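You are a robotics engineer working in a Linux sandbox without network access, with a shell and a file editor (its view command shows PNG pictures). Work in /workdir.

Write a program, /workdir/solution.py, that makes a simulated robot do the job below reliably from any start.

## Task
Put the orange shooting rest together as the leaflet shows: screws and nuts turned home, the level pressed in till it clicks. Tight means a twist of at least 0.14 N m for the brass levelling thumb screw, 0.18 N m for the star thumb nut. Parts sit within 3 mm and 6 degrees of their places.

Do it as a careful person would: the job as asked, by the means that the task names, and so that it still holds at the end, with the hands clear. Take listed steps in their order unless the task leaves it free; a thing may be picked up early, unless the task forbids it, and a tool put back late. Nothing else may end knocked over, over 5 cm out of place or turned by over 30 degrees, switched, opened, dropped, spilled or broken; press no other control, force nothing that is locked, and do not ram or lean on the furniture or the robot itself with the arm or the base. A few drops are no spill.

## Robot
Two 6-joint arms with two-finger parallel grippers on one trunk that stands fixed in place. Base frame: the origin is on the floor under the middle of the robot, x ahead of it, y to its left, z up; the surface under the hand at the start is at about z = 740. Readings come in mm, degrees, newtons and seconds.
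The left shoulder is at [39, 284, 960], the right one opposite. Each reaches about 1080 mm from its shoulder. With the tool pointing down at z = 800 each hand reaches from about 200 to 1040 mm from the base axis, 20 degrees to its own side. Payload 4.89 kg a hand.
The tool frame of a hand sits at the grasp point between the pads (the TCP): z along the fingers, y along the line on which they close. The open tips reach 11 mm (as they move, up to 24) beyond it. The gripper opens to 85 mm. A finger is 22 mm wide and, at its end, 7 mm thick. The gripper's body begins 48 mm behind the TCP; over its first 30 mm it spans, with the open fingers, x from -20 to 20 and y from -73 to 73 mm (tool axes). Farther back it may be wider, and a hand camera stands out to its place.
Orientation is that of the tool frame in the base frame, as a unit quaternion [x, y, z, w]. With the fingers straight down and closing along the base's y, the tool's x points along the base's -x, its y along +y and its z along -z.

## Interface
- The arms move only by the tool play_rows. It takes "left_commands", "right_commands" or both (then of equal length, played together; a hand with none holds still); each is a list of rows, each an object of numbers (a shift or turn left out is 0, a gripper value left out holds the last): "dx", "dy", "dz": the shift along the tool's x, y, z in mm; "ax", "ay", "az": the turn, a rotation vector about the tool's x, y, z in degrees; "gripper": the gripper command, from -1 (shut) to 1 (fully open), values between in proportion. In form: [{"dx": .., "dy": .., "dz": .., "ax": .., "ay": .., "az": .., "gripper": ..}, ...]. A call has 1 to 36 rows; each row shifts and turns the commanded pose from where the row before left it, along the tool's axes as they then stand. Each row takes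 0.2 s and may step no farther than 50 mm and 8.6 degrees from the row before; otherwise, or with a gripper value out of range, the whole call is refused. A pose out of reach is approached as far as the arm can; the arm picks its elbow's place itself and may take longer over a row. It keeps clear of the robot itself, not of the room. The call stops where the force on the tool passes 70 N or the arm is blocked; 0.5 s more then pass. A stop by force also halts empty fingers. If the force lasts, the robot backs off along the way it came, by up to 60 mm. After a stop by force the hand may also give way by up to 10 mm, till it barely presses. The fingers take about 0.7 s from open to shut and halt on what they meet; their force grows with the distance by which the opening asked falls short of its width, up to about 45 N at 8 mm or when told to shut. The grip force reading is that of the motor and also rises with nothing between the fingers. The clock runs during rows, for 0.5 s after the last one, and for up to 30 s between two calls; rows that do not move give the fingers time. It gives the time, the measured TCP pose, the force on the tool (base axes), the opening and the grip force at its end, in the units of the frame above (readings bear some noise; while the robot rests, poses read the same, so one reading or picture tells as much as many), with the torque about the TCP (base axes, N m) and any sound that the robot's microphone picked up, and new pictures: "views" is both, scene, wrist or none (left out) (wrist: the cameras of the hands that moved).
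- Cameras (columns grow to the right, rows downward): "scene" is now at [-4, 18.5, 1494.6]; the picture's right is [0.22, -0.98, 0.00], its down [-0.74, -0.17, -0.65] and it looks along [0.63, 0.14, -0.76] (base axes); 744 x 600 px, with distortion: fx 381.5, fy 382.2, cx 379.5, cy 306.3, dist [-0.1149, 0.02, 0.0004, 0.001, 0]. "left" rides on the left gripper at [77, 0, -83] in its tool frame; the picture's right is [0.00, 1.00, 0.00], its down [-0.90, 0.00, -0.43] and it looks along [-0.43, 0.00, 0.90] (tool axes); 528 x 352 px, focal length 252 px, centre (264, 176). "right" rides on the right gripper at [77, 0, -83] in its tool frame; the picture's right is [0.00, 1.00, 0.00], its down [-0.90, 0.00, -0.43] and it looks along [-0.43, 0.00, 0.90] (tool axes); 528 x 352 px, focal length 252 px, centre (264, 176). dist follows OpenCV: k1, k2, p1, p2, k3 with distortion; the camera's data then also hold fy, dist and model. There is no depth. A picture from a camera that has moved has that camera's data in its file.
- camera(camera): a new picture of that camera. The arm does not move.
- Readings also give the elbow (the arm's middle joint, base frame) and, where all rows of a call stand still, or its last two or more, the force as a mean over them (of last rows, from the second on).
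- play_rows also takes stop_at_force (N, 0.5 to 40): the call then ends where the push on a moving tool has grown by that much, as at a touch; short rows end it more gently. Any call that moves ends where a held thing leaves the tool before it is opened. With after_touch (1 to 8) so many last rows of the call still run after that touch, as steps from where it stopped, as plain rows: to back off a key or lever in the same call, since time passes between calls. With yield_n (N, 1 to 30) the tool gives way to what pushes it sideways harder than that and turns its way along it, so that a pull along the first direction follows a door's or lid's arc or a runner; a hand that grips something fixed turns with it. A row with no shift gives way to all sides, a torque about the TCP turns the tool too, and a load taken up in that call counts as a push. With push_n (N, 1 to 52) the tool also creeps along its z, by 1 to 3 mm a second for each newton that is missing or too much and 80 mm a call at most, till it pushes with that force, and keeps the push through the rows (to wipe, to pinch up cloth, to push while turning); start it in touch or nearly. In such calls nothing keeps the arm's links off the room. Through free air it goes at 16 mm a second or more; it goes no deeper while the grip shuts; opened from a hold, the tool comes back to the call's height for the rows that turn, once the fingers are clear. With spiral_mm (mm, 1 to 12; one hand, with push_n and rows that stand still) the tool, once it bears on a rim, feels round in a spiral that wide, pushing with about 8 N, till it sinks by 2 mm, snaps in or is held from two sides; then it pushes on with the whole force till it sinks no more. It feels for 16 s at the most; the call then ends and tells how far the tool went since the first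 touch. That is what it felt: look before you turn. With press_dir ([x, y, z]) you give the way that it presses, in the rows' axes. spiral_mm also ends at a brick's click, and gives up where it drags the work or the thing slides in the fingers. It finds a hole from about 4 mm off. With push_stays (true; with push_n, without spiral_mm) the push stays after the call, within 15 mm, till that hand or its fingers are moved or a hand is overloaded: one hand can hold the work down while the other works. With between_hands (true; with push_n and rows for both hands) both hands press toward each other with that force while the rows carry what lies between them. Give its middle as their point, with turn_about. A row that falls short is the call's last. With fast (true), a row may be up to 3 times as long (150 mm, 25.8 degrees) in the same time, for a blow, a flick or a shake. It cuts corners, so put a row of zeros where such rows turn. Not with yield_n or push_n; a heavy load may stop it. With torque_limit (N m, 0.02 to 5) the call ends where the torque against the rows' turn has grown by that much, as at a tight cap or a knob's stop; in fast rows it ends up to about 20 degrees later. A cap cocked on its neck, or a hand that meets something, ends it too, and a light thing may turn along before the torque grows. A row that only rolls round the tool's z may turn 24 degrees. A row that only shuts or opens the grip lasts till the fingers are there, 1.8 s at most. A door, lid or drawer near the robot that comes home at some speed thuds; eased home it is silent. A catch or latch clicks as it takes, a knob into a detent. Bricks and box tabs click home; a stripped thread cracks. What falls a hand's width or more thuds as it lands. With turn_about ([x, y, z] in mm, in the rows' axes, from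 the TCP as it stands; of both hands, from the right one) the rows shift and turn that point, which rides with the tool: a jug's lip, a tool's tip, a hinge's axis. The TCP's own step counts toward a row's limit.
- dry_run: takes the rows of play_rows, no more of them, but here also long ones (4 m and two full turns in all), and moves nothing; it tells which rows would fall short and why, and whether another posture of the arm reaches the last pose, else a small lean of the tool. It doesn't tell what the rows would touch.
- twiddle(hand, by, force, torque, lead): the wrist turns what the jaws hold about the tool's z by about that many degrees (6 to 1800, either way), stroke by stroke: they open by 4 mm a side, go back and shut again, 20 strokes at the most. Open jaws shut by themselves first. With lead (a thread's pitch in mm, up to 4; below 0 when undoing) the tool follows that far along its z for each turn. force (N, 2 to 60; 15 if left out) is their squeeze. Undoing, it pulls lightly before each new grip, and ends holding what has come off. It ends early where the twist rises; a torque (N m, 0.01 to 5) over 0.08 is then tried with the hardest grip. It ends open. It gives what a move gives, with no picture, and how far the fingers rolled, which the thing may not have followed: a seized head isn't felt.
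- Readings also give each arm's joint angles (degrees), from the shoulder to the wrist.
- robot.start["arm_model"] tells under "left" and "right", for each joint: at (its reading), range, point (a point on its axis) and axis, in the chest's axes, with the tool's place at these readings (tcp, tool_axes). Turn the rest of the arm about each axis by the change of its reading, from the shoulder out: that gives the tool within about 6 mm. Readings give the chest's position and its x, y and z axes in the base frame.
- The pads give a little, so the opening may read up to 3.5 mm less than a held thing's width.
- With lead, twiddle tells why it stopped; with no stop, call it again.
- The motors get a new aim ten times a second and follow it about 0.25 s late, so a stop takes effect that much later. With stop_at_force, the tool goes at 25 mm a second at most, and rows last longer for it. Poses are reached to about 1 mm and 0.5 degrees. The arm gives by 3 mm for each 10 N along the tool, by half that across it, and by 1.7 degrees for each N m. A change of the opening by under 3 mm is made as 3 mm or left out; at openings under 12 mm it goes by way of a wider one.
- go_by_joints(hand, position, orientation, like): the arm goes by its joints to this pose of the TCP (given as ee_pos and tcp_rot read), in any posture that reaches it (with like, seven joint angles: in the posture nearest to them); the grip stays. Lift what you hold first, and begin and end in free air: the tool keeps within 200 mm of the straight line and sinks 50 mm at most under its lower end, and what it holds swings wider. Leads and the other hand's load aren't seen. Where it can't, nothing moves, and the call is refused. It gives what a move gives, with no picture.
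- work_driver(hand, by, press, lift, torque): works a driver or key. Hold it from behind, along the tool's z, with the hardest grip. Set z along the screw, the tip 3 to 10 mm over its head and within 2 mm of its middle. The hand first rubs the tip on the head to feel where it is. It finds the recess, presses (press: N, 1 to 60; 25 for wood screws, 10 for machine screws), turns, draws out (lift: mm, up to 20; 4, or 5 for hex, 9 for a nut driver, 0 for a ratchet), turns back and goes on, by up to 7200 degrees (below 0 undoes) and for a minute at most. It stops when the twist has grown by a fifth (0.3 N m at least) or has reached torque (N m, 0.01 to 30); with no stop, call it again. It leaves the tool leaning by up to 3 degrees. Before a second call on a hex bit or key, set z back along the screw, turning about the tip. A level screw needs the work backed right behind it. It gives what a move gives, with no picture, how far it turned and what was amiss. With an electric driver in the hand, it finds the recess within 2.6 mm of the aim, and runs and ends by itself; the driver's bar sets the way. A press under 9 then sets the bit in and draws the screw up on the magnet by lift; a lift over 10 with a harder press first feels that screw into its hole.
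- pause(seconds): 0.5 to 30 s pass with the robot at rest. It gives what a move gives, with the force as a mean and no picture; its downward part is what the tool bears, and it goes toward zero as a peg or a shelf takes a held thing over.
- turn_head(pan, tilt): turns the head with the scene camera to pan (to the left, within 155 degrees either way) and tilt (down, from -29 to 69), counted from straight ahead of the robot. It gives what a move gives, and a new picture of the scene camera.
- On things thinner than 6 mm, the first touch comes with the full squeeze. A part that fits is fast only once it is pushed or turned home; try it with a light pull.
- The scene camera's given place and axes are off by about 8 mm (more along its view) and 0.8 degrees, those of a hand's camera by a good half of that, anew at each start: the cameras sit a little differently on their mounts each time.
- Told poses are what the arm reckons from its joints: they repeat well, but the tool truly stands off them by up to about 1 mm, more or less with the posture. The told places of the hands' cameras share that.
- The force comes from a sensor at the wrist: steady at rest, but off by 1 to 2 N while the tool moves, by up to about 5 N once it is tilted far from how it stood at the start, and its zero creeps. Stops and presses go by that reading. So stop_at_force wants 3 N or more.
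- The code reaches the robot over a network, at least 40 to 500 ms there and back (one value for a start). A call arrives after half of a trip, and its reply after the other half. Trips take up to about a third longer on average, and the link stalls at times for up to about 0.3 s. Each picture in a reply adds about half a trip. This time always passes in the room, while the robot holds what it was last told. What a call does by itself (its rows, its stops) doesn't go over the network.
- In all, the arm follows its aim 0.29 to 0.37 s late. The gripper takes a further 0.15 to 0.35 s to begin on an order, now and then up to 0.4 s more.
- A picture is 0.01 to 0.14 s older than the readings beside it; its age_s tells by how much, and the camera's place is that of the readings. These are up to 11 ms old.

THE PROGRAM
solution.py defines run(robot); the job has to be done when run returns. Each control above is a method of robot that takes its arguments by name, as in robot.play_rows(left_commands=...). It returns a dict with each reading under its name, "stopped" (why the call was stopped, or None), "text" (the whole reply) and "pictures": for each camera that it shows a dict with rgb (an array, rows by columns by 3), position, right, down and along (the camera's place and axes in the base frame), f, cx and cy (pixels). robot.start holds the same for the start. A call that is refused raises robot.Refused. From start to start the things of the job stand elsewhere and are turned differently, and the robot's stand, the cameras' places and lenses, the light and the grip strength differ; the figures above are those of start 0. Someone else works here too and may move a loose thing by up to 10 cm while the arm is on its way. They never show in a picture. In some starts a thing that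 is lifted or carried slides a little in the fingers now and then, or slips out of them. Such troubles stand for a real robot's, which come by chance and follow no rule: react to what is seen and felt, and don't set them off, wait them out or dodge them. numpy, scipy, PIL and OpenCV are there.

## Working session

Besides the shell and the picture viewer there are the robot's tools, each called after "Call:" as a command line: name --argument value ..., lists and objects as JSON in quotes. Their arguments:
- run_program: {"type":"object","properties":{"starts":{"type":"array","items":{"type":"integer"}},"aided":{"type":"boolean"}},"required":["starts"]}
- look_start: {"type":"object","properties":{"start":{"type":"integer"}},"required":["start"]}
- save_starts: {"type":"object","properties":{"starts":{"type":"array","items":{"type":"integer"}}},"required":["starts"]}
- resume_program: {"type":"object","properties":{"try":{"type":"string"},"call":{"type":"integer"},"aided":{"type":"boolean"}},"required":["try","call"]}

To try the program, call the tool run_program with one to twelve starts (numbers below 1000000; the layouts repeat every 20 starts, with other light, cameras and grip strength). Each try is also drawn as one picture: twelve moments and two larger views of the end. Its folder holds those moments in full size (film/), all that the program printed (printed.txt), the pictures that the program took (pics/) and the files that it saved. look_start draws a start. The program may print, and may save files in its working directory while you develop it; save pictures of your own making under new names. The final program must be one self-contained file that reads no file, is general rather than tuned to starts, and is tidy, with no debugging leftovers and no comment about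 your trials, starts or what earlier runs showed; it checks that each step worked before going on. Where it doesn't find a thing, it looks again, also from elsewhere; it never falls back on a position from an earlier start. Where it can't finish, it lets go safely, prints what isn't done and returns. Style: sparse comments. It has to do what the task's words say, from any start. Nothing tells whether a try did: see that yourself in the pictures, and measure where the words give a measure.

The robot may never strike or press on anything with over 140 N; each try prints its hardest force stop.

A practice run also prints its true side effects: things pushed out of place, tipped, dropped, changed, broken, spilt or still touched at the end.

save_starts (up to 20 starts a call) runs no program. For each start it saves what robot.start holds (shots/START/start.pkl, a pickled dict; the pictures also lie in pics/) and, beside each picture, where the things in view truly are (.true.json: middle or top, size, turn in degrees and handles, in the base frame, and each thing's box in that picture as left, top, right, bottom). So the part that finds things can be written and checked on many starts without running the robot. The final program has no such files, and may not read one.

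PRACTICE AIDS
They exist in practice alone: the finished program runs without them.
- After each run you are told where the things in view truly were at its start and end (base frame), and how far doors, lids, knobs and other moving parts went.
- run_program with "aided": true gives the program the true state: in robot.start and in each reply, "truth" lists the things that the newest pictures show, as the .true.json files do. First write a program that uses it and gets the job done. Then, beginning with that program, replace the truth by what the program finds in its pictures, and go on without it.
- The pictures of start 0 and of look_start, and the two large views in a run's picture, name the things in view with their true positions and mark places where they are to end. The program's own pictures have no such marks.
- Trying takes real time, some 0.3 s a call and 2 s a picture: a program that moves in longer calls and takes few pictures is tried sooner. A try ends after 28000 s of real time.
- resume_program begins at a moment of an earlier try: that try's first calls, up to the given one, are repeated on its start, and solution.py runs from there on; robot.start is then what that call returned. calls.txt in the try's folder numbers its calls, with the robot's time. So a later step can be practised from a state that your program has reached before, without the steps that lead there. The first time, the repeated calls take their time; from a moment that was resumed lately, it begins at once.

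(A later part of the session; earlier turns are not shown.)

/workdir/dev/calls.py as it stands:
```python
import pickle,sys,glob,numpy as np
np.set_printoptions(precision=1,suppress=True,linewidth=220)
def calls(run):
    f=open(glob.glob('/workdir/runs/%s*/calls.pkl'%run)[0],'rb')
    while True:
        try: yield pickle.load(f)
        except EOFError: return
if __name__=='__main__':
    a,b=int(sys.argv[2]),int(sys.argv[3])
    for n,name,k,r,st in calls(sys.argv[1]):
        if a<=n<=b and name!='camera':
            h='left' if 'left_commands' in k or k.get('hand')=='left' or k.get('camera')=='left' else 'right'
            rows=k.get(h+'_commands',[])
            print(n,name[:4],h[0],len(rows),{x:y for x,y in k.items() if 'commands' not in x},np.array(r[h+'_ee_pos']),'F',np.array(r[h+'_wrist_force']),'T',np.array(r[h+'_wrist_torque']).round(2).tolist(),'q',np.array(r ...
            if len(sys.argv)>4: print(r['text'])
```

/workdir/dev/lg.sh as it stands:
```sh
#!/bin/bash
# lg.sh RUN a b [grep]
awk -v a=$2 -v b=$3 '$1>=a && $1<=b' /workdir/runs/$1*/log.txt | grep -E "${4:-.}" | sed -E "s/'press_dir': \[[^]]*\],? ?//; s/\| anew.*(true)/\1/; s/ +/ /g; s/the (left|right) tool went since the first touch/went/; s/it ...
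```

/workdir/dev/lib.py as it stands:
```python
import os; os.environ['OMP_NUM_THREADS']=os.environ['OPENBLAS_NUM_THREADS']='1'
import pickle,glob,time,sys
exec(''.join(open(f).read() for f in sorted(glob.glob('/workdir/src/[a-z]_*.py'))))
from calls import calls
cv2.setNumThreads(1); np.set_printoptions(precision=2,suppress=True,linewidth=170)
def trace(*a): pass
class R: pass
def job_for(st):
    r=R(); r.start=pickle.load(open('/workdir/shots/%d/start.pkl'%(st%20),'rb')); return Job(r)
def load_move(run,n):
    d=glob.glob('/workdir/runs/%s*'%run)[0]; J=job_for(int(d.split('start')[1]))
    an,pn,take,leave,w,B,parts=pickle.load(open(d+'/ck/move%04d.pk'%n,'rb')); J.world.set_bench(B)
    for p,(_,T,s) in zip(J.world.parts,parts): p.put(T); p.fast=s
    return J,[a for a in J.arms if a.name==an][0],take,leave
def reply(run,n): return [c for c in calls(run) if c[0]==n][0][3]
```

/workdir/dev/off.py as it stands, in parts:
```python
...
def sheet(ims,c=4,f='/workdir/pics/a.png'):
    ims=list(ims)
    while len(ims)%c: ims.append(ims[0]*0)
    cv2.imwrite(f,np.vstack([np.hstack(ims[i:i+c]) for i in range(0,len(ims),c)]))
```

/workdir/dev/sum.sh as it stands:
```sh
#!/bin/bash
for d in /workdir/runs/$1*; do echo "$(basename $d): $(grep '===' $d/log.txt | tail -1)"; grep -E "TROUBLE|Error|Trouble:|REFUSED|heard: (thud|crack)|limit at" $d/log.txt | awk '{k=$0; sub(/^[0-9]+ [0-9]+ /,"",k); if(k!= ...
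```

Call:
run_program --starts '[60,62,63,65,66,67,69,71,73,75,78,79]' --aided true

```text
start 60: the simulator could not run this start; take another

start 62: the program did not end by itself; ended at 114 s after 51 calls; force stops 0; side effects: none; picture: runs/025_start62/film.png
truly, at the start (base frame, mm): brass thrust ring middle [730.0, 335.0, 764.0], turned -90.0 degrees; height wheel middle [740.0, 455.0, 767.0], turned -90.0 degrees; square column middle [801.0, 344.0, 799.0], turned 27.0 degrees; black bag cradle middle [840.0, -267.0, 784.0], turned 172.0 degrees; red tipped stop pin middle [860.0, 465.0, 798.0], turned -90.0 degrees; steel side jaw middle [584.0, -144.0, 762.0], turned -3.0 degrees; white nylon washer middle [695.0, -265.0, 765.0], turned -90.0 degrees; steel side jaw middle [561.0, -243.0, 754.0], turned -164.0 degrees; white nylon washer middle [640.0, -265.0, 765.0], turned -90.0 degrees; leather sand bag middle [825.0, -60.0, 780.0], turned 0.0 degrees; brass levelling thumb screw middle [557.0, 474.0, 751.0], turned -98.0 degrees; brass levelling thumb screw middle [570.0, 220.0, 755.0], turned -99.0 degrees; brass levelling thumb screw middle [564.0, 499.0, 755.0], turned -2.0 degrees; round spirit level middle [550.0, 25.0, 749.0], turned -72.0 degrees; star thumb nut middle [567.0, 292.0, 756.0], turned 28.0 degrees; star thumb nut middle [587.0, 102.0, 756.0], turned 48.0 degrees
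truly, at the end (base frame, mm): brass thrust ring middle [730.0, 335.0, 764.0], turned -90.0 degrees; height wheel middle [740.0, 455.0, 767.0], turned -90.0 degrees; square column middle [801.0, 344.0, 799.0], turned 27.0 degrees; black bag cradle middle [840.0, -267.0, 784.0], turned 172.0 degrees; red tipped stop pin middle [860.0, 465.0, 798.0], turned -90.0 degrees; steel side jaw middle [584.0, -144.0, 762.0], turned -3.0 degrees; white nylon washer middle [695.0, -265.0, 765.0], turned -90.0 degrees; steel side jaw middle [561.0, -243.0, 754.0], turned -164.0 degrees; white nylon washer middle [640.0, -265.0, 765.0], turned -90.0 degrees; leather sand bag middle [825.0, -60.0, 780.0], turned 0.0 degrees; brass levelling thumb screw middle [557.0, 474.0, 751.0], turned -98.0 degrees; brass levelling thumb screw middle [570.0, 220.0, 755.0], turned -99.0 degrees; brass levelling thumb screw middle [564.0, 499.0, 755.0], turned -2.0 degrees; round spirit level middle [550.0, 25.0, 749.0], turned -72.0 degrees; star thumb nut middle [567.0, 292.0, 756.0], turned 28.0 degrees; star thumb nut middle [587.0, 102.0, 756.0], turned 48.0 degrees

start 63: the simulator could not run this start; take another

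start 65: the program ran to its end; ended at 4556 s after 1552 calls; force stops 0; side effects: none; picture: runs/025_start65/film.png
truly, at the start (base frame, mm): brass thrust ring middle [680.0, 335.0, 764.0], turned -90.0 degrees; height wheel middle [690.0, 455.0, 767.0], turned -90.0 degrees; square column middle [830.0, 262.0, 772.0], turned 51.0 degrees; black bag cradle middle [806.0, -209.0, 782.0], turned -113.0 degrees; red tipped stop pin middle [810.0, 465.0, 798.0], turned -90.0 degrees; steel side jaw middle [537.0, -195.0, 764.0], turned -104.0 degrees; white nylon washer middle [645.0, -265.0, 765.0], turned -90.0 degrees; steel side jaw middle [497.0, -136.0, 754.0], turned -89.0 degrees; white nylon washer middle [590.0, -265.0, 765.0], turned -90.0 degrees; leather sand bag middle [775.0, -60.0, 780.0], turned 0.0 degrees; brass levelling thumb screw middle [503.0, 495.0, 751.0], turned -79.0 degrees; brass levelling thumb screw middle [497.0, 166.0, 751.0], turned 60.0 degrees; brass levelling thumb screw middle [502.0, 285.0, 755.0], turned 45.0 degrees; round spirit level middle [509.0, 188.0, 749.0], turned 30.0 degrees; star thumb nut middle [529.0, 389.0, 756.0], turned 82.0 degrees; star thumb nut middle [480.0, -55.0, 756.0], turned -161.0 degrees
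truly, at the end (base frame, mm): height wheel middle [726.0, 110.0, 819.0], turned -91.0 degrees; square column middle [726.0, 120.0, 823.0], turned -179.0 degrees; black bag cradle middle [754.0, 120.0, 869.0], turned -89.0 degrees; red tipped stop pin middle [810.0, 465.0, 798.0], turned -90.0 degrees; steel side jaw middle [727.0, 55.0, 892.0], turned -90.0 degrees; steel side jaw middle [725.0, 185.0, 892.0], turned 90.0 degrees; leather sand bag middle [867.0, 118.0, 775.0], turned -180.0 degrees; brass levelling thumb screw middle [788.0, 228.0, 777.0], turned 178.0 degrees; brass levelling thumb screw middle [600.0, 121.0, 776.0], turned -106.0 degrees; brass levelling thumb screw middle [788.0, 12.0, 777.0], turned 123.0 degrees; round spirit level middle [650.0, 120.0, 798.0], turned 148.0 degrees; star thumb nut middle [727.0, 52.0, 901.0], turned 15.0 degrees; star thumb nut middle [725.0, 188.0, 901.0], turned -163.0 degrees; patch tin middle [615.0, 740.0, 767.0], turned -90.0 degrees; brass rod guide middle [615.0, 645.0, 767.0], turned -90.0 degrees; yellow spout cap middle [710.0, 665.0, 772.0], turned -90.0 degrees
FAILED

start 66: the simulator could not run this start; take another

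start 67: the simulator could not run this start; take another

start 69: the simulator could not run this start; take another

start 71: the simulator could not run this start; take another

start 73: the program did not end by itself; ended at 81 s after 46 calls; force stops 0; side effects: none; picture: runs/025_start73/film.png
truly, at the start (base frame, mm): brass thrust ring middle [680.0, 335.0, 764.0], turned -90.0 degrees; height wheel middle [690.0, 455.0, 767.0], turned -90.0 degrees; square column middle [811.0, 289.0, 799.0], turned -103.0 degrees; black bag cradle middle [778.0, -221.0, 784.0], turned 120.0 degrees; red tipped stop pin middle [810.0, 465.0, 798.0], turned -90.0 degrees; steel side jaw middle [520.0, 37.0, 760.0], turned -11.0 degrees; white nylon washer middle [645.0, -265.0, 765.0], turned -90.0 degrees; steel side jaw middle [600.0, -150.0, 766.0], turned 84.0 degrees; white nylon washer middle [590.0, -265.0, 765.0], turned -90.0 degrees; leather sand bag middle [775.0, -60.0, 780.0], turned 0.0 degrees; brass levelling thumb screw middle [509.0, 461.0, 751.0], turned -101.0 degrees; brass levelling thumb screw middle [511.0, 532.0, 751.0], turned 43.0 degrees; brass levelling thumb screw middle [485.0, 217.0, 755.0], turned 161.0 degrees; round spirit level middle [491.0, 334.0, 749.0], turned -19.0 degrees; star thumb nut middle [537.0, 305.0, 756.0], turned -84.0 degrees; star thumb nut middle [548.0, 108.0, 768.0], turned -170.0 degrees
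truly, at the end (base frame, mm): brass thrust ring middle [680.0, 335.0, 764.0], turned -90.0 degrees; height wheel middle [690.0, 455.0, 767.0], turned -90.0 degrees; square column middle [811.0, 289.0, 799.0], turned -103.0 degrees; black bag cradle middle [778.0, -221.0, 784.0], turned 120.0 degrees; red tipped stop pin middle [810.0, 465.0, 798.0], turned -90.0 degrees; steel side jaw middle [520.0, 37.0, 760.0], turned -11.0 degrees; white nylon washer middle [645.0, -265.0, 765.0], turned -90.0 degrees; steel side jaw middle [600.0, -150.0, 766.0], turned 84.0 degrees; white nylon washer middle [590.0, -265.0, 765.0], turned -90.0 degrees; leather sand bag middle [775.0, -60.0, 780.0], turned 0.0 degrees; brass levelling thumb screw middle [509.0, 461.0, 751.0], turned -101.0 degrees; brass levelling thumb screw middle [511.0, 532.0, 751.0], turned 43.0 degrees; brass levelling thumb screw middle [485.0, 217.0, 755.0], turned 161.0 degrees; round spirit level middle [491.0, 334.0, 749.0], turned -19.0 degrees; star thumb nut middle [537.0, 305.0, 756.0], turned -84.0 degrees; star thumb nut middle [548.0, 108.0, 768.0], turned -170.0 degrees

start 75: the program ran to its end; ended at 4510 s after 1469 calls; force stops 0; side effects: none; picture: runs/025_start75/film.png
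truly, at the start (base frame, mm): brass thrust ring middle [680.0, 235.0, 764.0], turned -90.0 degrees; height wheel middle [690.0, 355.0, 767.0], turned -90.0 degrees; square column middle [800.0, 205.0, 801.0], turned 119.0 degrees; black bag cradle middle [827.0, -310.0, 781.0], turned 166.0 degrees; red tipped stop pin middle [810.0, 365.0, 798.0], turned -90.0 degrees; steel side jaw middle [520.0, -206.0, 761.0], turned -123.0 degrees; white nylon washer middle [645.0, -365.0, 765.0], turned -90.0 degrees; steel side jaw middle [530.0, -413.0, 761.0], turned -6.0 degrees; white nylon washer middle [590.0, -365.0, 765.0], turned -90.0 degrees; leather sand bag middle [776.0, -150.0, 780.0], turned 4.0 degrees; brass levelling thumb screw middle [483.0, 338.0, 751.0], turned -89.0 degrees; brass levelling thumb screw middle [519.0, 214.0, 751.0], turned 53.0 degrees; brass levelling thumb screw middle [605.0, 273.0, 767.0], turned -149.0 degrees; round spirit level middle [513.0, -66.0, 749.0], turned -99.0 degrees; star thumb nut middle [498.0, 265.0, 756.0], turned -97.0 degrees; star thumb nut middle [550.0, 142.0, 768.0], turned -72.0 degrees
truly, at the end (base frame, mm): height wheel middle [724.0, 11.0, 819.0], turned -90.0 degrees; square column middle [725.0, 21.0, 823.0], turned 178.0 degrees; black bag cradle middle [753.0, 21.0, 869.0], turned -90.0 degrees; red tipped stop pin middle [801.0, 21.0, 918.0], turned -107.0 degrees; steel side jaw middle [725.0, 86.0, 892.0], turned 91.0 degrees; steel side jaw middle [725.0, -44.0, 892.0], turned -90.0 degrees; leather sand bag middle [726.0, 21.0, 906.0], turned 90.0 degrees; brass levelling thumb screw middle [787.0, -87.0, 777.0], turned 19.0 degrees; brass levelling thumb screw middle [787.0, 129.0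, 777.0], turned -73.0 degrees; brass levelling thumb screw middle [600.0, 21.0, 777.0], turned -129.0 degrees; round spirit level middle [650.0, 21.0, 798.0], turned -103.0 degrees; star thumb nut middle [725.0, -47.0, 901.0], turned -130.0 degrees; star thumb nut middle [725.0, 89.0, 901.0], turned -95.0 degrees; patch tin middle [615.0, 640.0, 767.0], turned -90.0 degrees; brass rod guide middle [615.0, 545.0, 767.0], turned -90.0 degrees; red spout cap middle [710.0, 645.0, 772.0], turned -90.0 degrees

start 78: the simulator could not run this start; take another

start 79: the program ran to its end; ended at 4641 s after 1806 calls; force stops 0; side effects: none; picture: runs/025_start79/film.png
truly, at the start (base frame, mm): brass thrust ring middle [580.0, 335.0, 764.0], turned -90.0 degrees; height wheel middle [590.0, 455.0, 767.0], turned -90.0 degrees; square column middle [678.0, 300.0, 799.0], turned -80.0 degrees; black bag cradle middle [722.0, -213.0, 781.0], turned 58.0 degrees; red tipped stop pin middle [710.0, 465.0, 798.0], turned -90.0 degrees; steel side jaw middle [408.0, -192.0, 754.0], turned 19.0 degrees; white nylon washer middle [545.0, -265.0, 765.0], turned -90.0 degrees; steel side jaw middle [471.0, -177.0, 766.0], turned -169.0 degrees; white nylon washer middle [490.0, -265.0, 765.0], turned -90.0 degrees; leather sand bag middle [675.0, -60.0, 780.0], turned 0.0 degrees; brass levelling thumb screw middle [463.0, 347.0, 767.0], turned 7.0 degrees; brass levelling thumb screw middle [527.0, 325.0, 767.0], turned 35.0 degrees; brass levelling thumb screw middle [410.0, 269.0, 751.0], turned 3.0 degrees; round spirit level middle [418.0, 216.0, 749.0], turned -10.0 degrees; star thumb nut middle [547.0, -41.0, 768.0], turned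 151.0 degrees; star thumb nut middle [419.0, -40.0, 756.0], turned -86.0 degrees
truly, at the end (base frame, mm): brass thrust ring middle [625.0, 121.0, 810.0], turned -106.0 degrees; height wheel middle [616.0, 126.0, 819.0], turned 149.0 degrees; square column middle [625.0, 120.0, 823.0], turned -90.0 degrees; black bag cradle middle [653.0, 120.0, 869.0], turned -90.0 degrees; red tipped stop pin middle [710.0, 465.0, 798.0], turned -90.0 degrees; steel side jaw middle [626.0, 54.0, 892.0], turned -90.0 degrees; white nylon washer middle [500.0, -240.0, 753.0], turned -104.0 degrees; steel side jaw middle [625.0, 185.0, 892.0], turned 90.0 degrees; white nylon washer middle [625.0, 187.0, 883.0], turned -3.0 degrees; leather sand bag middle [545.0, -180.0, 780.0], turned -1.0 degrees; brass levelling thumb screw middle [688.0, 229.0, 777.0], turned -38.0 degrees; brass levelling thumb screw middle [500.0, 121.0, 777.0], turned 138.0 degrees; brass levelling thumb screw middle [687.0, 12.0, 777.0], turned -52.0 degrees; round spirit level middle [550.0, 121.0, 798.0], turned 69.0 degrees; star thumb nut middle [542.0, -59.0, 764.0], turned 165.0 degrees; star thumb nut middle [419.0, -40.0, 756.0], turned -86.0 degrees
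FAILED
```

```bash
cd /workdir; free -m; nproc; cat /sys/fs/cgroup/memory.max /sys/fs/cgroup/memory.events /sys/fs/cgroup/memory.peak 2>/dev/null; ls runs | grep 025; for s in 62 73; do tail -3 runs/025_start$s/printed.txt; tail -2 runs/025_start$s/log.txt; tail -2 runs/025_start$s/calls.txt; done; N=14 dev/sum.sh 025
```

```text
               total        used        free      shared  buff/cache   available
Mem:            3984         376        3370          13         497        3608
Swap:              0           0           0
2
025_start60
025_start62
025_start63
025_start65
025_start66
025_start67
025_start69
025_start71
025_start73
025_start75
025_start78
025_start79
51 114 bench [774.7 119.3 752.2] [ 3.4  1.   0.7  0.2 -0.   0.1 -0.2 -0.2 -0.2] [-3.3  1.6  2.5 -0.2 -0.   0.4  0.2  0.2  0.2]
51 114 === checkpoint step 0 call 51 pics 24 cpu 28
50 113.7 s play_rows
51 113.8 s camera
46 81 missing screw screw screw level ring wheel column cradle jaw jaw washer washer nut nut bag pin
45 81.1 s play_rows
46 81.3 s camera
025_start60: 693 1875 === checkpoint step 7 call 693 pics 208 cpu 120
   109 393 TROUBLE the screw slipped out of the fingers
   162 485    . play l 32  [468.5 524.8 933.4] F [ 0.2 -1.5  0.1] gap 0.0 heard: thud | STOP11 the held thing left the tool
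   162 485 TROUBLE the screw slipped out of the fingers
   333 1158 TROUBLE the level slipped out of the fingers
   415 1334 TROUBLE the level cannot be put there as it is held
   532 1542 TROUBLE the wheel slipped out of the fingers
   595 1668 TROUBLE the wheel is not where it was
   711 1916    . play r 1  [ 764.8 -204.1  968.8] F [3.  1.6 0.2] gap 70.8 heard: thud
   711 1916 TROUBLE the cradle slipped out of the fingers
   764 2037    . play r 36  [ 755.6 -141.8  961.6] F [3.5 0.4 1.5] gap 6.8 heard: thud | STOP15 the held thing left the tool
   765 2038 TROUBLE the cradle slipped out of the fingers
025_start62: 51 114 === checkpoint step 0 call 51 pics 24 cpu 28
025_start63: 641 1958 === checkpoint step 8 call 641 pics 183 cpu 105
   159 544 TROUBLE the screw slipped out of the fingers
   403 1440 TROUBLE the level slipped out of the fingers
   519 1673 TROUBLE the wheel slipped out of the fingers
   662 2021 TROUBLE the jaw slipped out of the fingers
025_start65: 972 3082 === checkpoint step 14 call 972 pics 267 cpu 201
   69 180 TROUBLE the screw slipped out of the fingers
   126 314 TROUBLE the screw did not go in
   222 678 TROUBLE the screw slipped out of the fingers
   460 1495 TROUBLE the level slipped out of the fingers
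   584 1752 TROUBLE the wheel slipped out of the fingers
   851 2434 TROUBLE the nut slipped out of the fingers
   987 3122 TROUBLE the bag slipped out of the fingers
   1285 3876 TROUBLE the bag is nowhere to be seen
025_start66: 357 1184 === checkpoint step 5 call 357 pics 91 cpu 73
   226 936 TROUBLE the level slipped out of the fingers
   372 1214 TROUBLE the wheel slipped out of the fingers
   575 1563 TROUBLE the wheel could not be brought to its place
025_start67: 816 2052 === checkpoint step 11 call 816 pics 219 cpu 129
   186 712 TROUBLE the screw slipped out of the fingers
   289 1066 TROUBLE the level slipped out of the fingers
   548 1536 TROUBLE the jaw slipped out of the fingers
   634 1698    . play r 1  [ 573.6 -266.6  902.9] F [ 0.7 -0.1 -1.5] gap 63.2 heard: thud
   634 1698 TROUBLE the jaw slipped out of the fingers
   748 1920    . play r 1  [ 697.8 -367.7  931.5] F [ 1.4  0.3 -1. ] gap 32.9 heard: thud
   748 1920 TROUBLE the washer slipped out of the fingers
025_start69: 698 2113 === checkpoint step 9 call 698 pics 198 cpu 105
   66 170 TROUBLE the screw slipped out of the fingers
   359 1341 TROUBLE the level cannot be put there as it is held
   464 1603 TROUBLE the ring slipped out of the fingers
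   546 1772 TROUBLE the wheel slipped out of the fingers
   718 2158 TROUBLE the jaw slipped out of the fingers
025_start71: 724 1884 === checkpoint step 10 call 724 pics 210 cpu 132
   183 717 TROUBLE the screw slipped out of the fingers
   273 1048 TROUBLE the level is not where it was
   399 1275 TROUBLE the ring slipped out of the fingers
   571 1592 TROUBLE the jaw slipped out of the fingers
   743 1917    . play r 1  [ 667.4 -289.5  974.3] F [-1.5 -0.7 -0.6] gap 32.9 heard: thud
   743 1917 TROUBLE the washer slipped out of the fingers
025_start73: 
025_start75: 1468 4501 === checkpoint step 16 call 1468 pics 430 cpu 339
   64 172    . play l 1  [562.9 354.2 919.5] F [ 0.2  1.  -0.7] gap 42.8 heard: thud
   64 172 TROUBLE the screw slipped out of the fingers
   118 297 TROUBLE the screw cannot be put there as it is held
   303 1070 TROUBLE the screw slipped out of the fingers
   599 1888 TROUBLE the column slipped out of the fingers
   687 2095    . play r 1  [ 857.6 -288.5  968.1] F [0.2 1.3 0.1] gap 70.8 heard: thud
   687 2095 TROUBLE the cradle slipped out of the fingers
   774 2306 TROUBLE the jaw slipped out of the fingers
   870 2569    . play r 1  [ 602.9 -325.7  985.6] F [-0.4  0.6  0.4] gap 63.2 heard: thud
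   870 2569 TROUBLE the jaw slipped out of the fingers
   1047 3058    . play r 1  [ 678.8 -263.5  990. ] F [0.6 0.9 0.6] gap 32.8 heard: thud
   1047 3058 TROUBLE the washer slipped out of the fingers
   1234 3543 TROUBLE the washer cannot be put there as it is held
025_start78: 519 1604 === checkpoint step 7 call 519 pics 141 cpu 97
   114 432    . play r 1  [427.8 351.5 908.7] F [-0.4  0.1 -0.2] gap 43.2 heard: thud
   114 432 TROUBLE the screw slipped out of the fingers
   286 1128 TROUBLE the level slipped out of the fingers
   425 1422    . play l 1  [671.6 386.2 896.7] F [-1.2 -1.  -1.1] gap 65.3 heard: thud
   425 1422 TROUBLE the wheel slipped out of the fingers
   537 1648 TROUBLE the cradle slipped out of the fingers
025_start79: 698 2043 === checkpoint step 11 call 698 pics 186 cpu 116
   236 1030 TROUBLE the level slipped out of the fingers
   361 1281 TROUBLE the wheel slipped out of the fingers
   604 1816 TROUBLE the jaw slipped out of the fingers
   719 2088    . play r 1  [620.4 -94.6 939.4] F [ 1.  -1.4 -0.7] gap 32.7 heard: thud
   719 2088 TROUBLE the washer slipped out of the fingers
   804 2285 TROUBLE the right arm met something on its way
   921 2550 TROUBLE the washer can be neither gripped nor dragged
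   1260 3370 TROUBLE the washer slipped out of the fingers
   1430 3764 TROUBLE the washer did not go in
   1432 3774 TROUBLE the right arm met something on its way
   1432 3774 TROUBLE the washer cannot be put there as it is held
   1501 3931 TROUBLE the washer can be neither gripped nor dragged
   1748 4501 TROUBLE the washer is nowhere to be seen
   1805 4633 TROUBLE the washer can be neither gripped nor dragged
```

```bash
cd /workdir; W=175 dev/lg.sh 025_start66 360 480 "MOVE|TROUBLE|drag|DROP|missing|height|SEATED|SLID|study" | head -24; echo; W=175 dev/lg.sh 025_start79 700 1000 "MOVE|TROUBLE|drag|DROP|missing|height|SEATED|SLID|STOP.*force|study" | head -32
```

```text
361 1191 study wheel kept 932 0.62 [-35.3 345. 8.4] tilt 0 yaw 0 true d[-0.4 0.7 1.3] tilt 0/0 yaw -90
361 1191 MOVE wheel left w 52 lean 0 tilt 0>0 from [-35.3 345. 8.4] tilt 0 yaw 0 to [ 0.2 1. 59.7] tilt 0 yaw -0 
371 1212 DROP wheel [ 10.9 57.5 120.3] tilt 0 yaw 0
372 1214 TROUBLE the wheel slipped out of the fingers
408 1268 missing wheel
413 1282 study wheel kept 794 0.52 [ 1.9 74.6 16.1] tilt 34 yaw 23 true d[0.4 0.3 0.7] tilt 34/34 yaw -67
413 1282 drag wheel left [-42.6 42.6 0. ] 0.0
425 1306 study wheel kept -646 -0.44 [-41.4 117.1 16.3] tilt 34 yaw 22 true d[-43. 42.9 0.8] tilt 34/34 yaw -67
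435 1320 study wheel kept 715 0.48 [ 1.4 75.1 16.6] tilt 34 yaw 23 true d[-0. 0.8 1. ] tilt 34/34 yaw -67
435 1320 drag wheel left [-42.6 42.6 0. ] 0.0
448 1345 study wheel kept -675 -0.46 [-40.7 116.3 16.7] tilt 34 yaw 22 true d[-42.2 41.9 1.2] tilt 34/34 yaw -67
458 1360 study wheel kept 699 0.46 [ 1.6 75.3 16.5] tilt 33 yaw 23 true d[0.2 0.9 1. ] tilt 34/33 yaw -67
458 1360 drag wheel left [-42.6 42.6 0. ] 0.0
470 1383 study wheel kept -665 -0.45 [-39.8 118.1 17.6] tilt 34 yaw 24 true d[-41.1 43.8 2.1] tilt 34/34 yaw -67
480 1397 study wheel kept 419 0.27 [ 2.1 75.1 15. ] tilt 30 yaw 23 true d[ 1.1 0.1 -0.9] tilt 34/30 yaw -67
480 1397 drag wheel left [-42.6 42.6 0. ] 0.0

704 2057 study washer kept 220 0.74 [ -79.3 -385.1 11.7] tilt 1 yaw 0 true d[-0.5 0.5 0.7] tilt 0/1 yaw -90
704 2057 MOVE washer right w 20 lean 0 tilt 1>1 from [ -79.3 -385.1 11.7] tilt 1 yaw 0 to [ 0.4 -67.6 130.1] tilt 1 yaw 90 
718 2086 DROP washer [ -2.9 -216.2 165.4] tilt 1 yaw 43
719 2088 TROUBLE the washer slipped out of the fingers
756 2166 missing
760 2177 study washer kept 252 0.85 [ -1.2 -216. 0.1] tilt 1 yaw -0 true d[-0.2 0.6 1.1] tilt 0/1 yaw -46
760 2177 MOVE washer right w 20 lean 0 tilt 1>1 from [ -1.2 -216. 0.1] tilt 1 yaw 0 to [ 0.4 -67.5 130.4] tilt 1 yaw 90 BLOCKED by bag
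764 2188 study bag kept 2277 0.71 [ 50.5 -179.7 1.5] tilt 0 yaw 0 true d[-0.4 0.8 1.3] tilt 0/0 yaw 0
764 2188 MOVE bag right w 50 lean 0 tilt 0>0 from [ 50.5 -179.7 1.5] tilt 0 yaw 0 to [ -80. -300. 0.] tilt 0 yaw 0 
779 2228 SLID? bag q 0.66 [-0.6 0.5 2. ] [ 0.8 0.1 -0.1] true d[ 0.7 0.8 -0.9] tilt 1/1 yaw 0
781 2233 height 1.0 0.0 0.0
783 2237 MOVE washer right w 20 lean 0 tilt 1>1 from [ -1.2 -216. 0.1] tilt 1 yaw 0 to [ 0.4 -67.5 130.4] tilt 1 yaw 90 
798 2273 SLID? washer q 0.06 [-0. -0.1 -0.9] [-0.1 16.5 0. ] true d[ 1.6 -4.7 2.3] tilt 1/16 yaw 58
801 2280 height 14.7 5.6 16.6
802 2282 TROUBLE the washer slipped out of the fingers
804 2285 TROUBLE the right arm met something on its way
841 2370 missing washer
846 2388 study washer kept -7 -0.03 [ -2.8 72.9 136.8] tilt 3 yaw 0 true d[-2.8 5.5 7.8] tilt 0/3 yaw -3
856 2409 study washer kept 166 0.66 [ 9.3 -59.2 130.1] tilt 2 yaw -60 true d[-0.8 0.4 1.2] tilt 0/2 yaw -13
856 2409 SEATED washer [ 9.3 -59.2 130.1] tilt 2 yaw 0 misfit 12.2 2.5 [ 8.7 -8.7 -0.3] true d[-0.8 0.4 1.2] tilt 0/2 yaw -13
856 2409 drag washer left [ 12.6 -21.7 0. ] 57.0
869 2443 study washer kept -60 -0.22 [ 20.2 -80.7 131.7] tilt 2 yaw -0 true d[ 10.2 -22. 2.8] tilt 0/2 yaw -13
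871 2447 study washer kept -97 -0.24 [ 20.6 -80.4 131.9] tilt 2 yaw -0 true d[ 10.5 -21.8 2.9] tilt 0/2 yaw -13
881 2466 study washer kept -17 -0.10 [ -3.3 62. 138.8] tilt 7 yaw -60 true d[-4.1 -5.2 9.9] tilt 0/7 yaw -3
885 2473 study washer kept 11 0.07 [-24.9 60.5 123.2] tilt 75 yaw -7 true d[-24.4 -6.9 -6.9] tilt 0/75 yaw -3
887 2477 study washer kept 5 0.02 [-25. 60.3 123.1] tilt 76 yaw -7 true d[-24.5 -7.1 -7. ] tilt 0/76 yaw -3
921 2550 study washer kept -42 -0.17 [ 8.7 -65.8 138.4] tilt 8 yaw -59 true d[-1.3 -7. 9.4] tilt 0/8 yaw -13
921 2550 TROUBLE the washer can be neither gripped nor dragged
956 2629 missing
961 2644 study washer kept 170 0.65 [ 9.4 -58.6 130.2] tilt 6 yaw 0 true d[-0.7 0.1 1.3] tilt 0/6 yaw -13
961 2644 SEATED washer [ 9.1 -58.6 130.4] tilt 0 yaw 0 misfit 12.7 0.5 [ 8.9 -9.1 -0.2] true d[-0.9 0.1 1.4] tilt 0/0 yaw -13
961 2644 drag washer left [ 12.6 -21.7 0. ] 57.0
```

```bash
cd /workdir; W=200 dev/lg.sh 025_start79 784 805 | head -14;  W=200 dev/lg.sh 025_start79 857 866 | head; W=200 dev/lg.sh 025_start66 414 421 | head; cd dev; python calls.py 025_start79 798 804 | cut -c1-220; python - <<'EOF'
from off import *
import glob
fs=sorted(glob.glob('/workdir/runs/025_start79/dbg/0798*'))+sorted(glob.glob('/workdir/runs/025_start79/dbg/0856*'))[:1]+sorted(glob.glob('/workdir/runs/025_start66/dbg/0413*'))[:2]+sorted(glob.glob('/workdir/runs/025_start65/dbg/1[01]*bag*'))[:4]
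print([f[-22:] for f in fs]); sheet([cv2.imread(f) for f in fs[:12]])
EOF
```

```text
786 2243 reach washer q 0.75 [-0.1 -0.1 -0.1] true d[-0.3 0.5 1. ] tilt 0/1 yaw -46
794 2262 . play r 9 {'stop_at_force': 4.0} [622.9 -94.9 776.4] F [ 1.6 -0.8 0.3] gap 25.1 STOP9 touch
795 2264 . play r 1 [622.6 -95.1 777.5] F [ 1.3 -1.3 1.3] gap 20.1 
798 2273 still washer q -0.18 [0.1 0.1 0.1] [ 0. 0.1 -0. ] true d[ 1.4 -4.9 1.3] tilt 1/1 yaw 58
798 2273 SLID? washer q 0.06 [-0. -0.1 -0.9] [-0.1 16.5 0. ] true d[ 1.6 -4.7 2.3] tilt 1/16 yaw 58
798 2273 guide [0.2 0.2 0.2] [-0. -0. -0.] 
798 2273 guide [-0.2 0.2 -0.2] [-0.1 -0.3 -0.4] 
801 2280 . play r 32 {'stop_at_force': 4.0} [624.9 54.7 921.6] F [ 1.2 -0.1 0.7] gap 20.1 STOP11 touch
801 2280 height 14.7 5.6 16.6
802 2282 . play r 6 {'push_n': 8, } [625. 54. 919.7] F [ 1.3 -3.7 8.4] gap 0.0 
802 2282 TROUBLE the washer slipped out of the fingers
803 2284 . play r 28 [655.7 -17.4 934.7] F [ 0.7 -0.7 -0.7] gap 0.0 STOP3 the held thing left the tool
804 2285 TROUBLE the right arm met something on its way
857 2416 . play l 1 [626.8 54.7 945.3] F [-0.2 1.3 0.2] gap 0.0 
862 2428 . play l 15 {'stop_at_force': 3.5} [618.5 46.6 913.5] F [-0.4 2.5 0.9] gap 0.0 STOP6 touch
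863 2431 . play l 8 {'push_n': 6, } [629.9 24. 904.9] F [-1. 1.9 -1. ] gap 0.0 
414 1287 . play l 1 [596.6 174.4 854.7] F [0.8 2.1 0.7] gap 0.0 
799 play r 1 {} [624.9  54.8 926.2] F [ 0.7 -0.9 -0.4] T [0.05, 0.09, 0.01] q [ 29.4  37.2   0.   72.  108.7  89.3 -76.2] 20.1 
800 play r 1 {} [624.8  54.8 926.3] F [ 0.9 -1.1 -0.4] T [0.07, 0.12, 0.0] q [ 29.3  37.2   0.   72.  108.7  89.3 -76.2] 20.1 
801 play r 32 {'stop_at_force': 4.0} [624.9  54.7 921.6] F [ 1.2 -0.1  0.7] T [-0.01, 0.12, 0.0] q [ 29.3  37.4   0.   72.4 109.3  89.3 -76.2] 20.1 stopped in row 11 (right hand): the force on the tool changed by as much
802 play r 6 {'push_n': 8, 'press_dir': [0.010319002829823589, -0.012867744513653204, 0.9998639604124826]} [625.   54.  919.7] F [ 1.3 -3.7  8.4] T [-0.1, 0.23, -0.02] q [ 29.4  37.5   0.   72.6 109.7  89.6 -76.1] 0.0 
803 play r 28 {} [655.7 -17.4 934.7] F [ 0.7 -0.7 -0.7] T [0.04, 0.1, -0.03] q [ 23.1  34.2   0.   75.8 109.7  89.4 -72.6] 0.0 stopped in row 3 (right hand): the held thing left the tool; the commanded pose is now the me
804 play r 2 {} [660.7 -22.7 944.1] F [ 0.8 -0.8 -1.3] T [0.04, 0.13, -0.02] q [ 22.6  34.    0.   74.7 108.3  89.4 -73.2] 0.0 
['8_154_still_washer.jpg', '98_155_slid_washer.jpg', 'dbg/0798_156_guide.jpg', 'dbg/0798_157_guide.jpg', '73_rec_washer_0.70.jpg', '072_rec_wheel_0.51.jpg', '073_rec_wheel_0.51.jpg', '_182_rec_bag_-0.41.jpg', '3_183_rec_bag_0.18.jpg', '_184_rec_bag_-0.59.jpg', '_185_rec_bag_-0.59.jpg']
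```

View /workdir/pics/a.png

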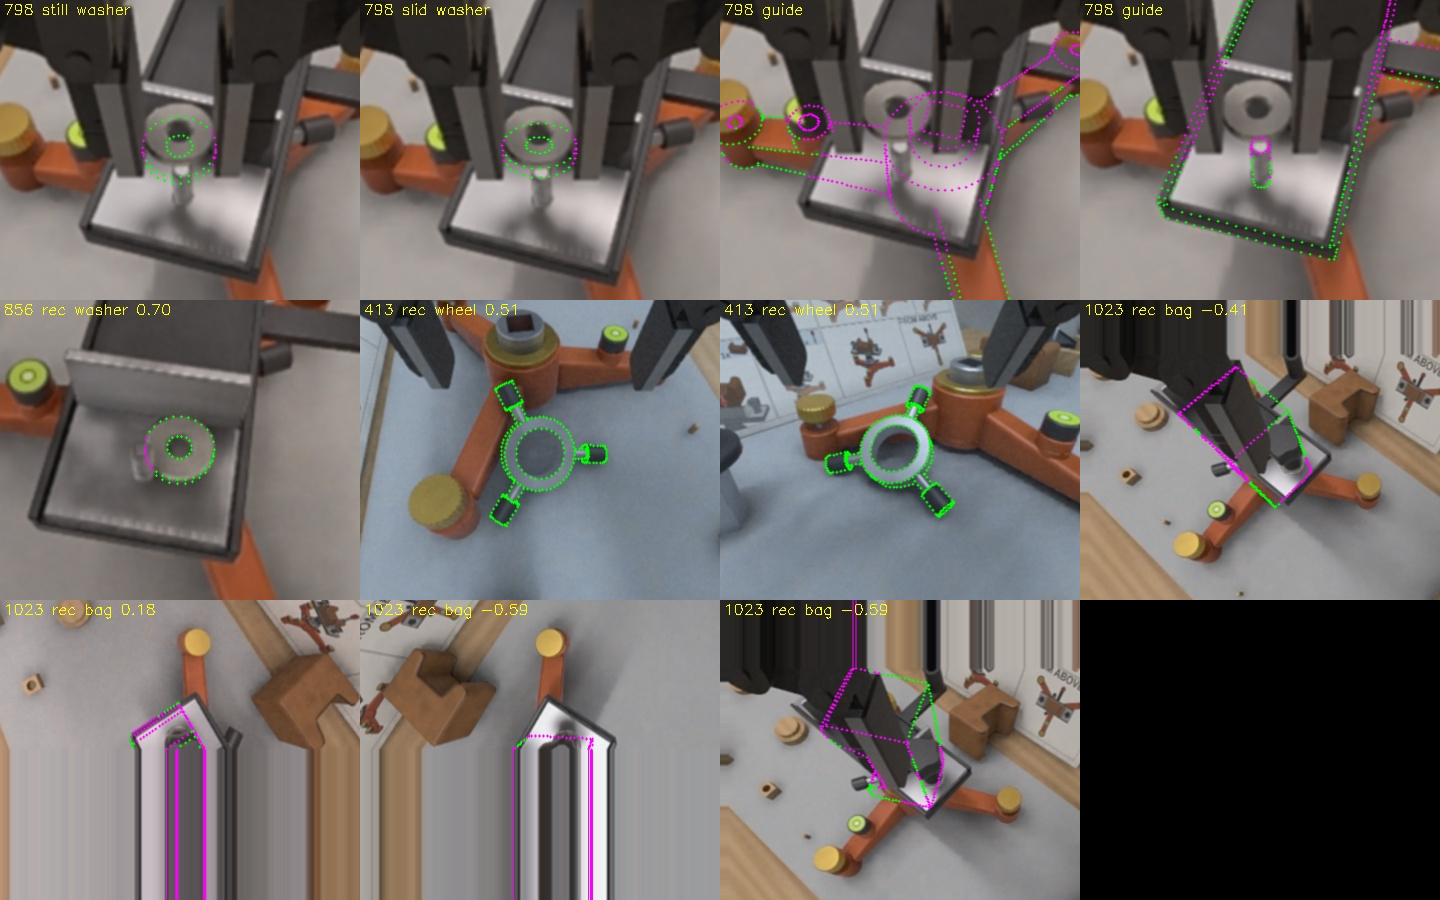

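```bash
cd /workdir; G="MOVE|TROUBLE|drag|DROP|missing|height|SEATED|SLID|STOP.*force|still"; W=170 dev/lg.sh 025_start69 335 380 "$G"; echo; W=170 dev/lg.sh 025_start60 390 440 "$G"; echo; W=170 dev/lg.sh 025_start75 100 130 "$G"; echo; W=170 dev/lg.sh 025_start65 108 140 "$G"; echo;  W=170 dev/lg.sh 025_start75 1215 1250 "$G"; cd dev; python slides.py 025 | grep -v holds | grep -v "gap 0.0" | awk '$NF!="" || 1' | grep -vE "push_n|tool \[.*gap [3-8][0-9]\.[0-9] \{\} *$" | cut -c1-150 | head -30
```

```text
337 1278 height -0.4 0.0 0.0
344 1298 MOVE level right w 22 lean 45 tilt 45>45 from [-264.7 46.8 -1.1] tilt 90 yaw 149 to [-74.6 0.1 36.1] tilt 0 yaw -0 
359 1341 still level q -0.01 [0.4 0. 0.3] [ 0. 1.4 -0. ] true d[-0.2 0.4 -1.6] tilt 1/1 yaw -46
359 1341 SLID? level q 0.49 [-0.1 -0.1 -0.1] [-0.4 8.4 0.5] true d[-0.8 0. -1. ] tilt 1/8 yaw -46
359 1341 TROUBLE the level cannot be put there as it is held
364 1357 height 0.9 0.0 0.0

390 1279 still level q 0.62 [-0.2 -0.4 -0.1] [-0. 0.8 0. ] true d[ 0.4 0.9 -1. ] tilt 90/89 yaw 0
390 1279 SLID? level q 0.72 [ 0. -0.5 0.1] [-0.1 3.4 0.1] true d[ 0.5 0.6 -0.9] tilt 90/86 yaw 0
393 1284 height -2.7 0.0 0.0
400 1295 MOVE level left w 22 lean 45 tilt 45>45 from [ -98.4 -147.1 10.9] tilt 90 yaw 100 to [-74.6 0. 35.8] tilt 0 yaw 0 
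415 1334 still level q 0.09 [-0.1 0.2 -0.1] [-0.1 0.1 0.1] true d[-0.1 -0.1 -0.4] tilt 1/0 yaw 111
415 1334 SLID? level q 0.62 [-1. 0.5 -0.9] [ 0.3 8. -0.4] true d[-1. -0.1 0.9] tilt 1/8 yaw 111
415 1334 TROUBLE the level cannot be put there as it is held
420 1345 height -0.4 0.0 0.0

100 239 missing screw
105 262 MOVE screw left w 30 lean 60 tilt 12>60 from [-192.8 212.3 -8.5] tilt 72 yaw -126 to [ 62.5 108.3 0.8] tilt 0 yaw -0 
118 297 still screw q 0.26 [0. 0.2 0. ] [-0. -0.1 -0. ] true d[-1.6 -0.9 -1.2] tilt 1/0 yaw -147
118 297 SLID? screw q 0.69 [ 1.5 -0.4 1.6] [ 0.6 -2.7 0.4] true d[-0.8 0.5 -0.7] tilt 1/3 yaw -147
118 297 TROUBLE the screw cannot be put there as it is held
122 315 height -1.7 0.0 0.0

110 266 SEATED screw [ 62.6 109.6 22.2] tilt 26 yaw 156 misfit 23.6 26.1 [-0.2 0.4 20.7] true d[0. 0.4 1. ] tilt 29/26 yaw -172
110 266 MOVE screw left w 30 lean 15 tilt 11>15 from [ 62.6 109.6 22.2] tilt 26 yaw 156 to [ 62.7 109.2 1.5] tilt 0 yaw -0 
121 289 still screw q 0.68 [ 0.1 -0.3 0.1] [-0. -0.1 -0. ] true d[-0.5 0.1 0.3] tilt 5/0 yaw -153
123 293 height 24.6 7.5 25
124 295 height 24.5
125 312 height 21.9
126 314 TROUBLE the screw did not go in
131 332 height -2.1 0.0 30

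1215 3493 height -0.1 0.0 0.0
1222 3507 MOVE washer right w 20 lean 30 tilt 60>30 from [-258.2 -55.8 -2.2] tilt 90 yaw -116 to [ -80. -385. 12.] tilt 0 yaw -0 
1234 3543 still washer q 0.22 [0.6 0.2 0.5] [ 0.1 0.4 -0.1] true d[-1.1 0.1 -1.7] tilt 180/0 yaw -173
1234 3543 SLID? washer q 0.41 [-0.2 0. -0.3] [ 0.2 10.5 -0.1] true d[-0.9 -0.2 -0.6] tilt 180/10 yaw -173
1234 3543 TROUBLE the washer cannot be put there as it is held
1234 3543 TROUBLE the washer cannot be put there as it is held
1234 3543 TROUBLE the washer cannot be put there as it is held
025_start60 108 ng thumb screw d tool [-7.9 -1.1  8.1] down [-0.2 -0.2  0.9] tilt 72 > 90 gap 24.4 {'stop_at_force': 20} 
025_start60 764 ack bag cradle d tool [-13.7  20.4 197.9] down [-0.2  0.4  0.9] tilt 139 > 179 gap 6.8 {} ng left th
025_start65 414 ng thumb screw d tool [-1.7  2.  -0.4] down [-0.7  0.3  0.6] tilt 90 > 21 gap 28.8 {} 
025_start67 483 square column d tool [-0.1  0.4 14.7] down [ 0. -0.  1.] tilt 0 > 0 gap 18.0 {'stop_at_force': 20} 
025_start71 661 steel side jaw d tool [-0.1  2.  27.5] down [ 0. -0.  1.] tilt 0 > 0 gap 16.1 {} 
025_start75 303 ng thumb screw d tool [ -18.9 -113.5   53.2] down [-0.3 -0.2  0.9] tilt 80 > 177 gap 24.4 {} 
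025_start79 1427 e nylon washer d tool [-1.6  0.3  7.5] down [0. 0. 1.] tilt 178 > 91 gap 3.0 {'stop_at_force': 4.0} ose now li
```

```bash
cd /workdir/dev; python - <<'EOF'
from off import *
ims=[]
for r,n in (('69',359),('60',415),('75',118),('75',1234)):
    for f in sorted(glob.glob('/workdir/runs/025_start%s/dbg/%04d_*'%(r,n)))[:2]:
        im=cv2.imread(f); ims.append(cv2.resize(im[75:225,90:270],None,fx=2.2,fy=2.2,interpolation=cv2.INTER_CUBIC))
sheet(ims)
EOF
grep -h "still level\|SLID? level" ../runs/02[13]_*/log.txt | cut -c1-80 | head -40 | awk '{printf "%s %s %s; ",$1,$3,$6} END{print ""}'; grep -h "MOVE level" ../runs/02[13]_*/log.txt | awk '{printf "%s lean %s; ",$1,$9}'
```

```text
210 still 0.74; 313 still 0.57; 240 still 0.72; 209 still 0.32; 209 SLID? 0.43; 232 still 0.18; 232 SLID? 0.70; 230 still 0.70; 262 still 0.62; 284 still 0.68; 317 still 0.72; 252 still 0.65; 286 still 0.59; 286 SLID? 0.67; 252 still 0.67; 236 still 0.69; 259 still 0.70; 281 still 0.72; 281 SLID? 0.80; 253 still 0.65; 
197 lean 0; 300 lean 15; 227 lean 15; 195 lean 135; 220 lean 45; 216 lean 0; 249 lean 0; 270 lean 15; 302 lean 0; 237 lean 0; 271 lean 0; 237 lean 0; 225 lean 0; 248 lean 0; 269 lean 0; 240 lean 0; 
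```

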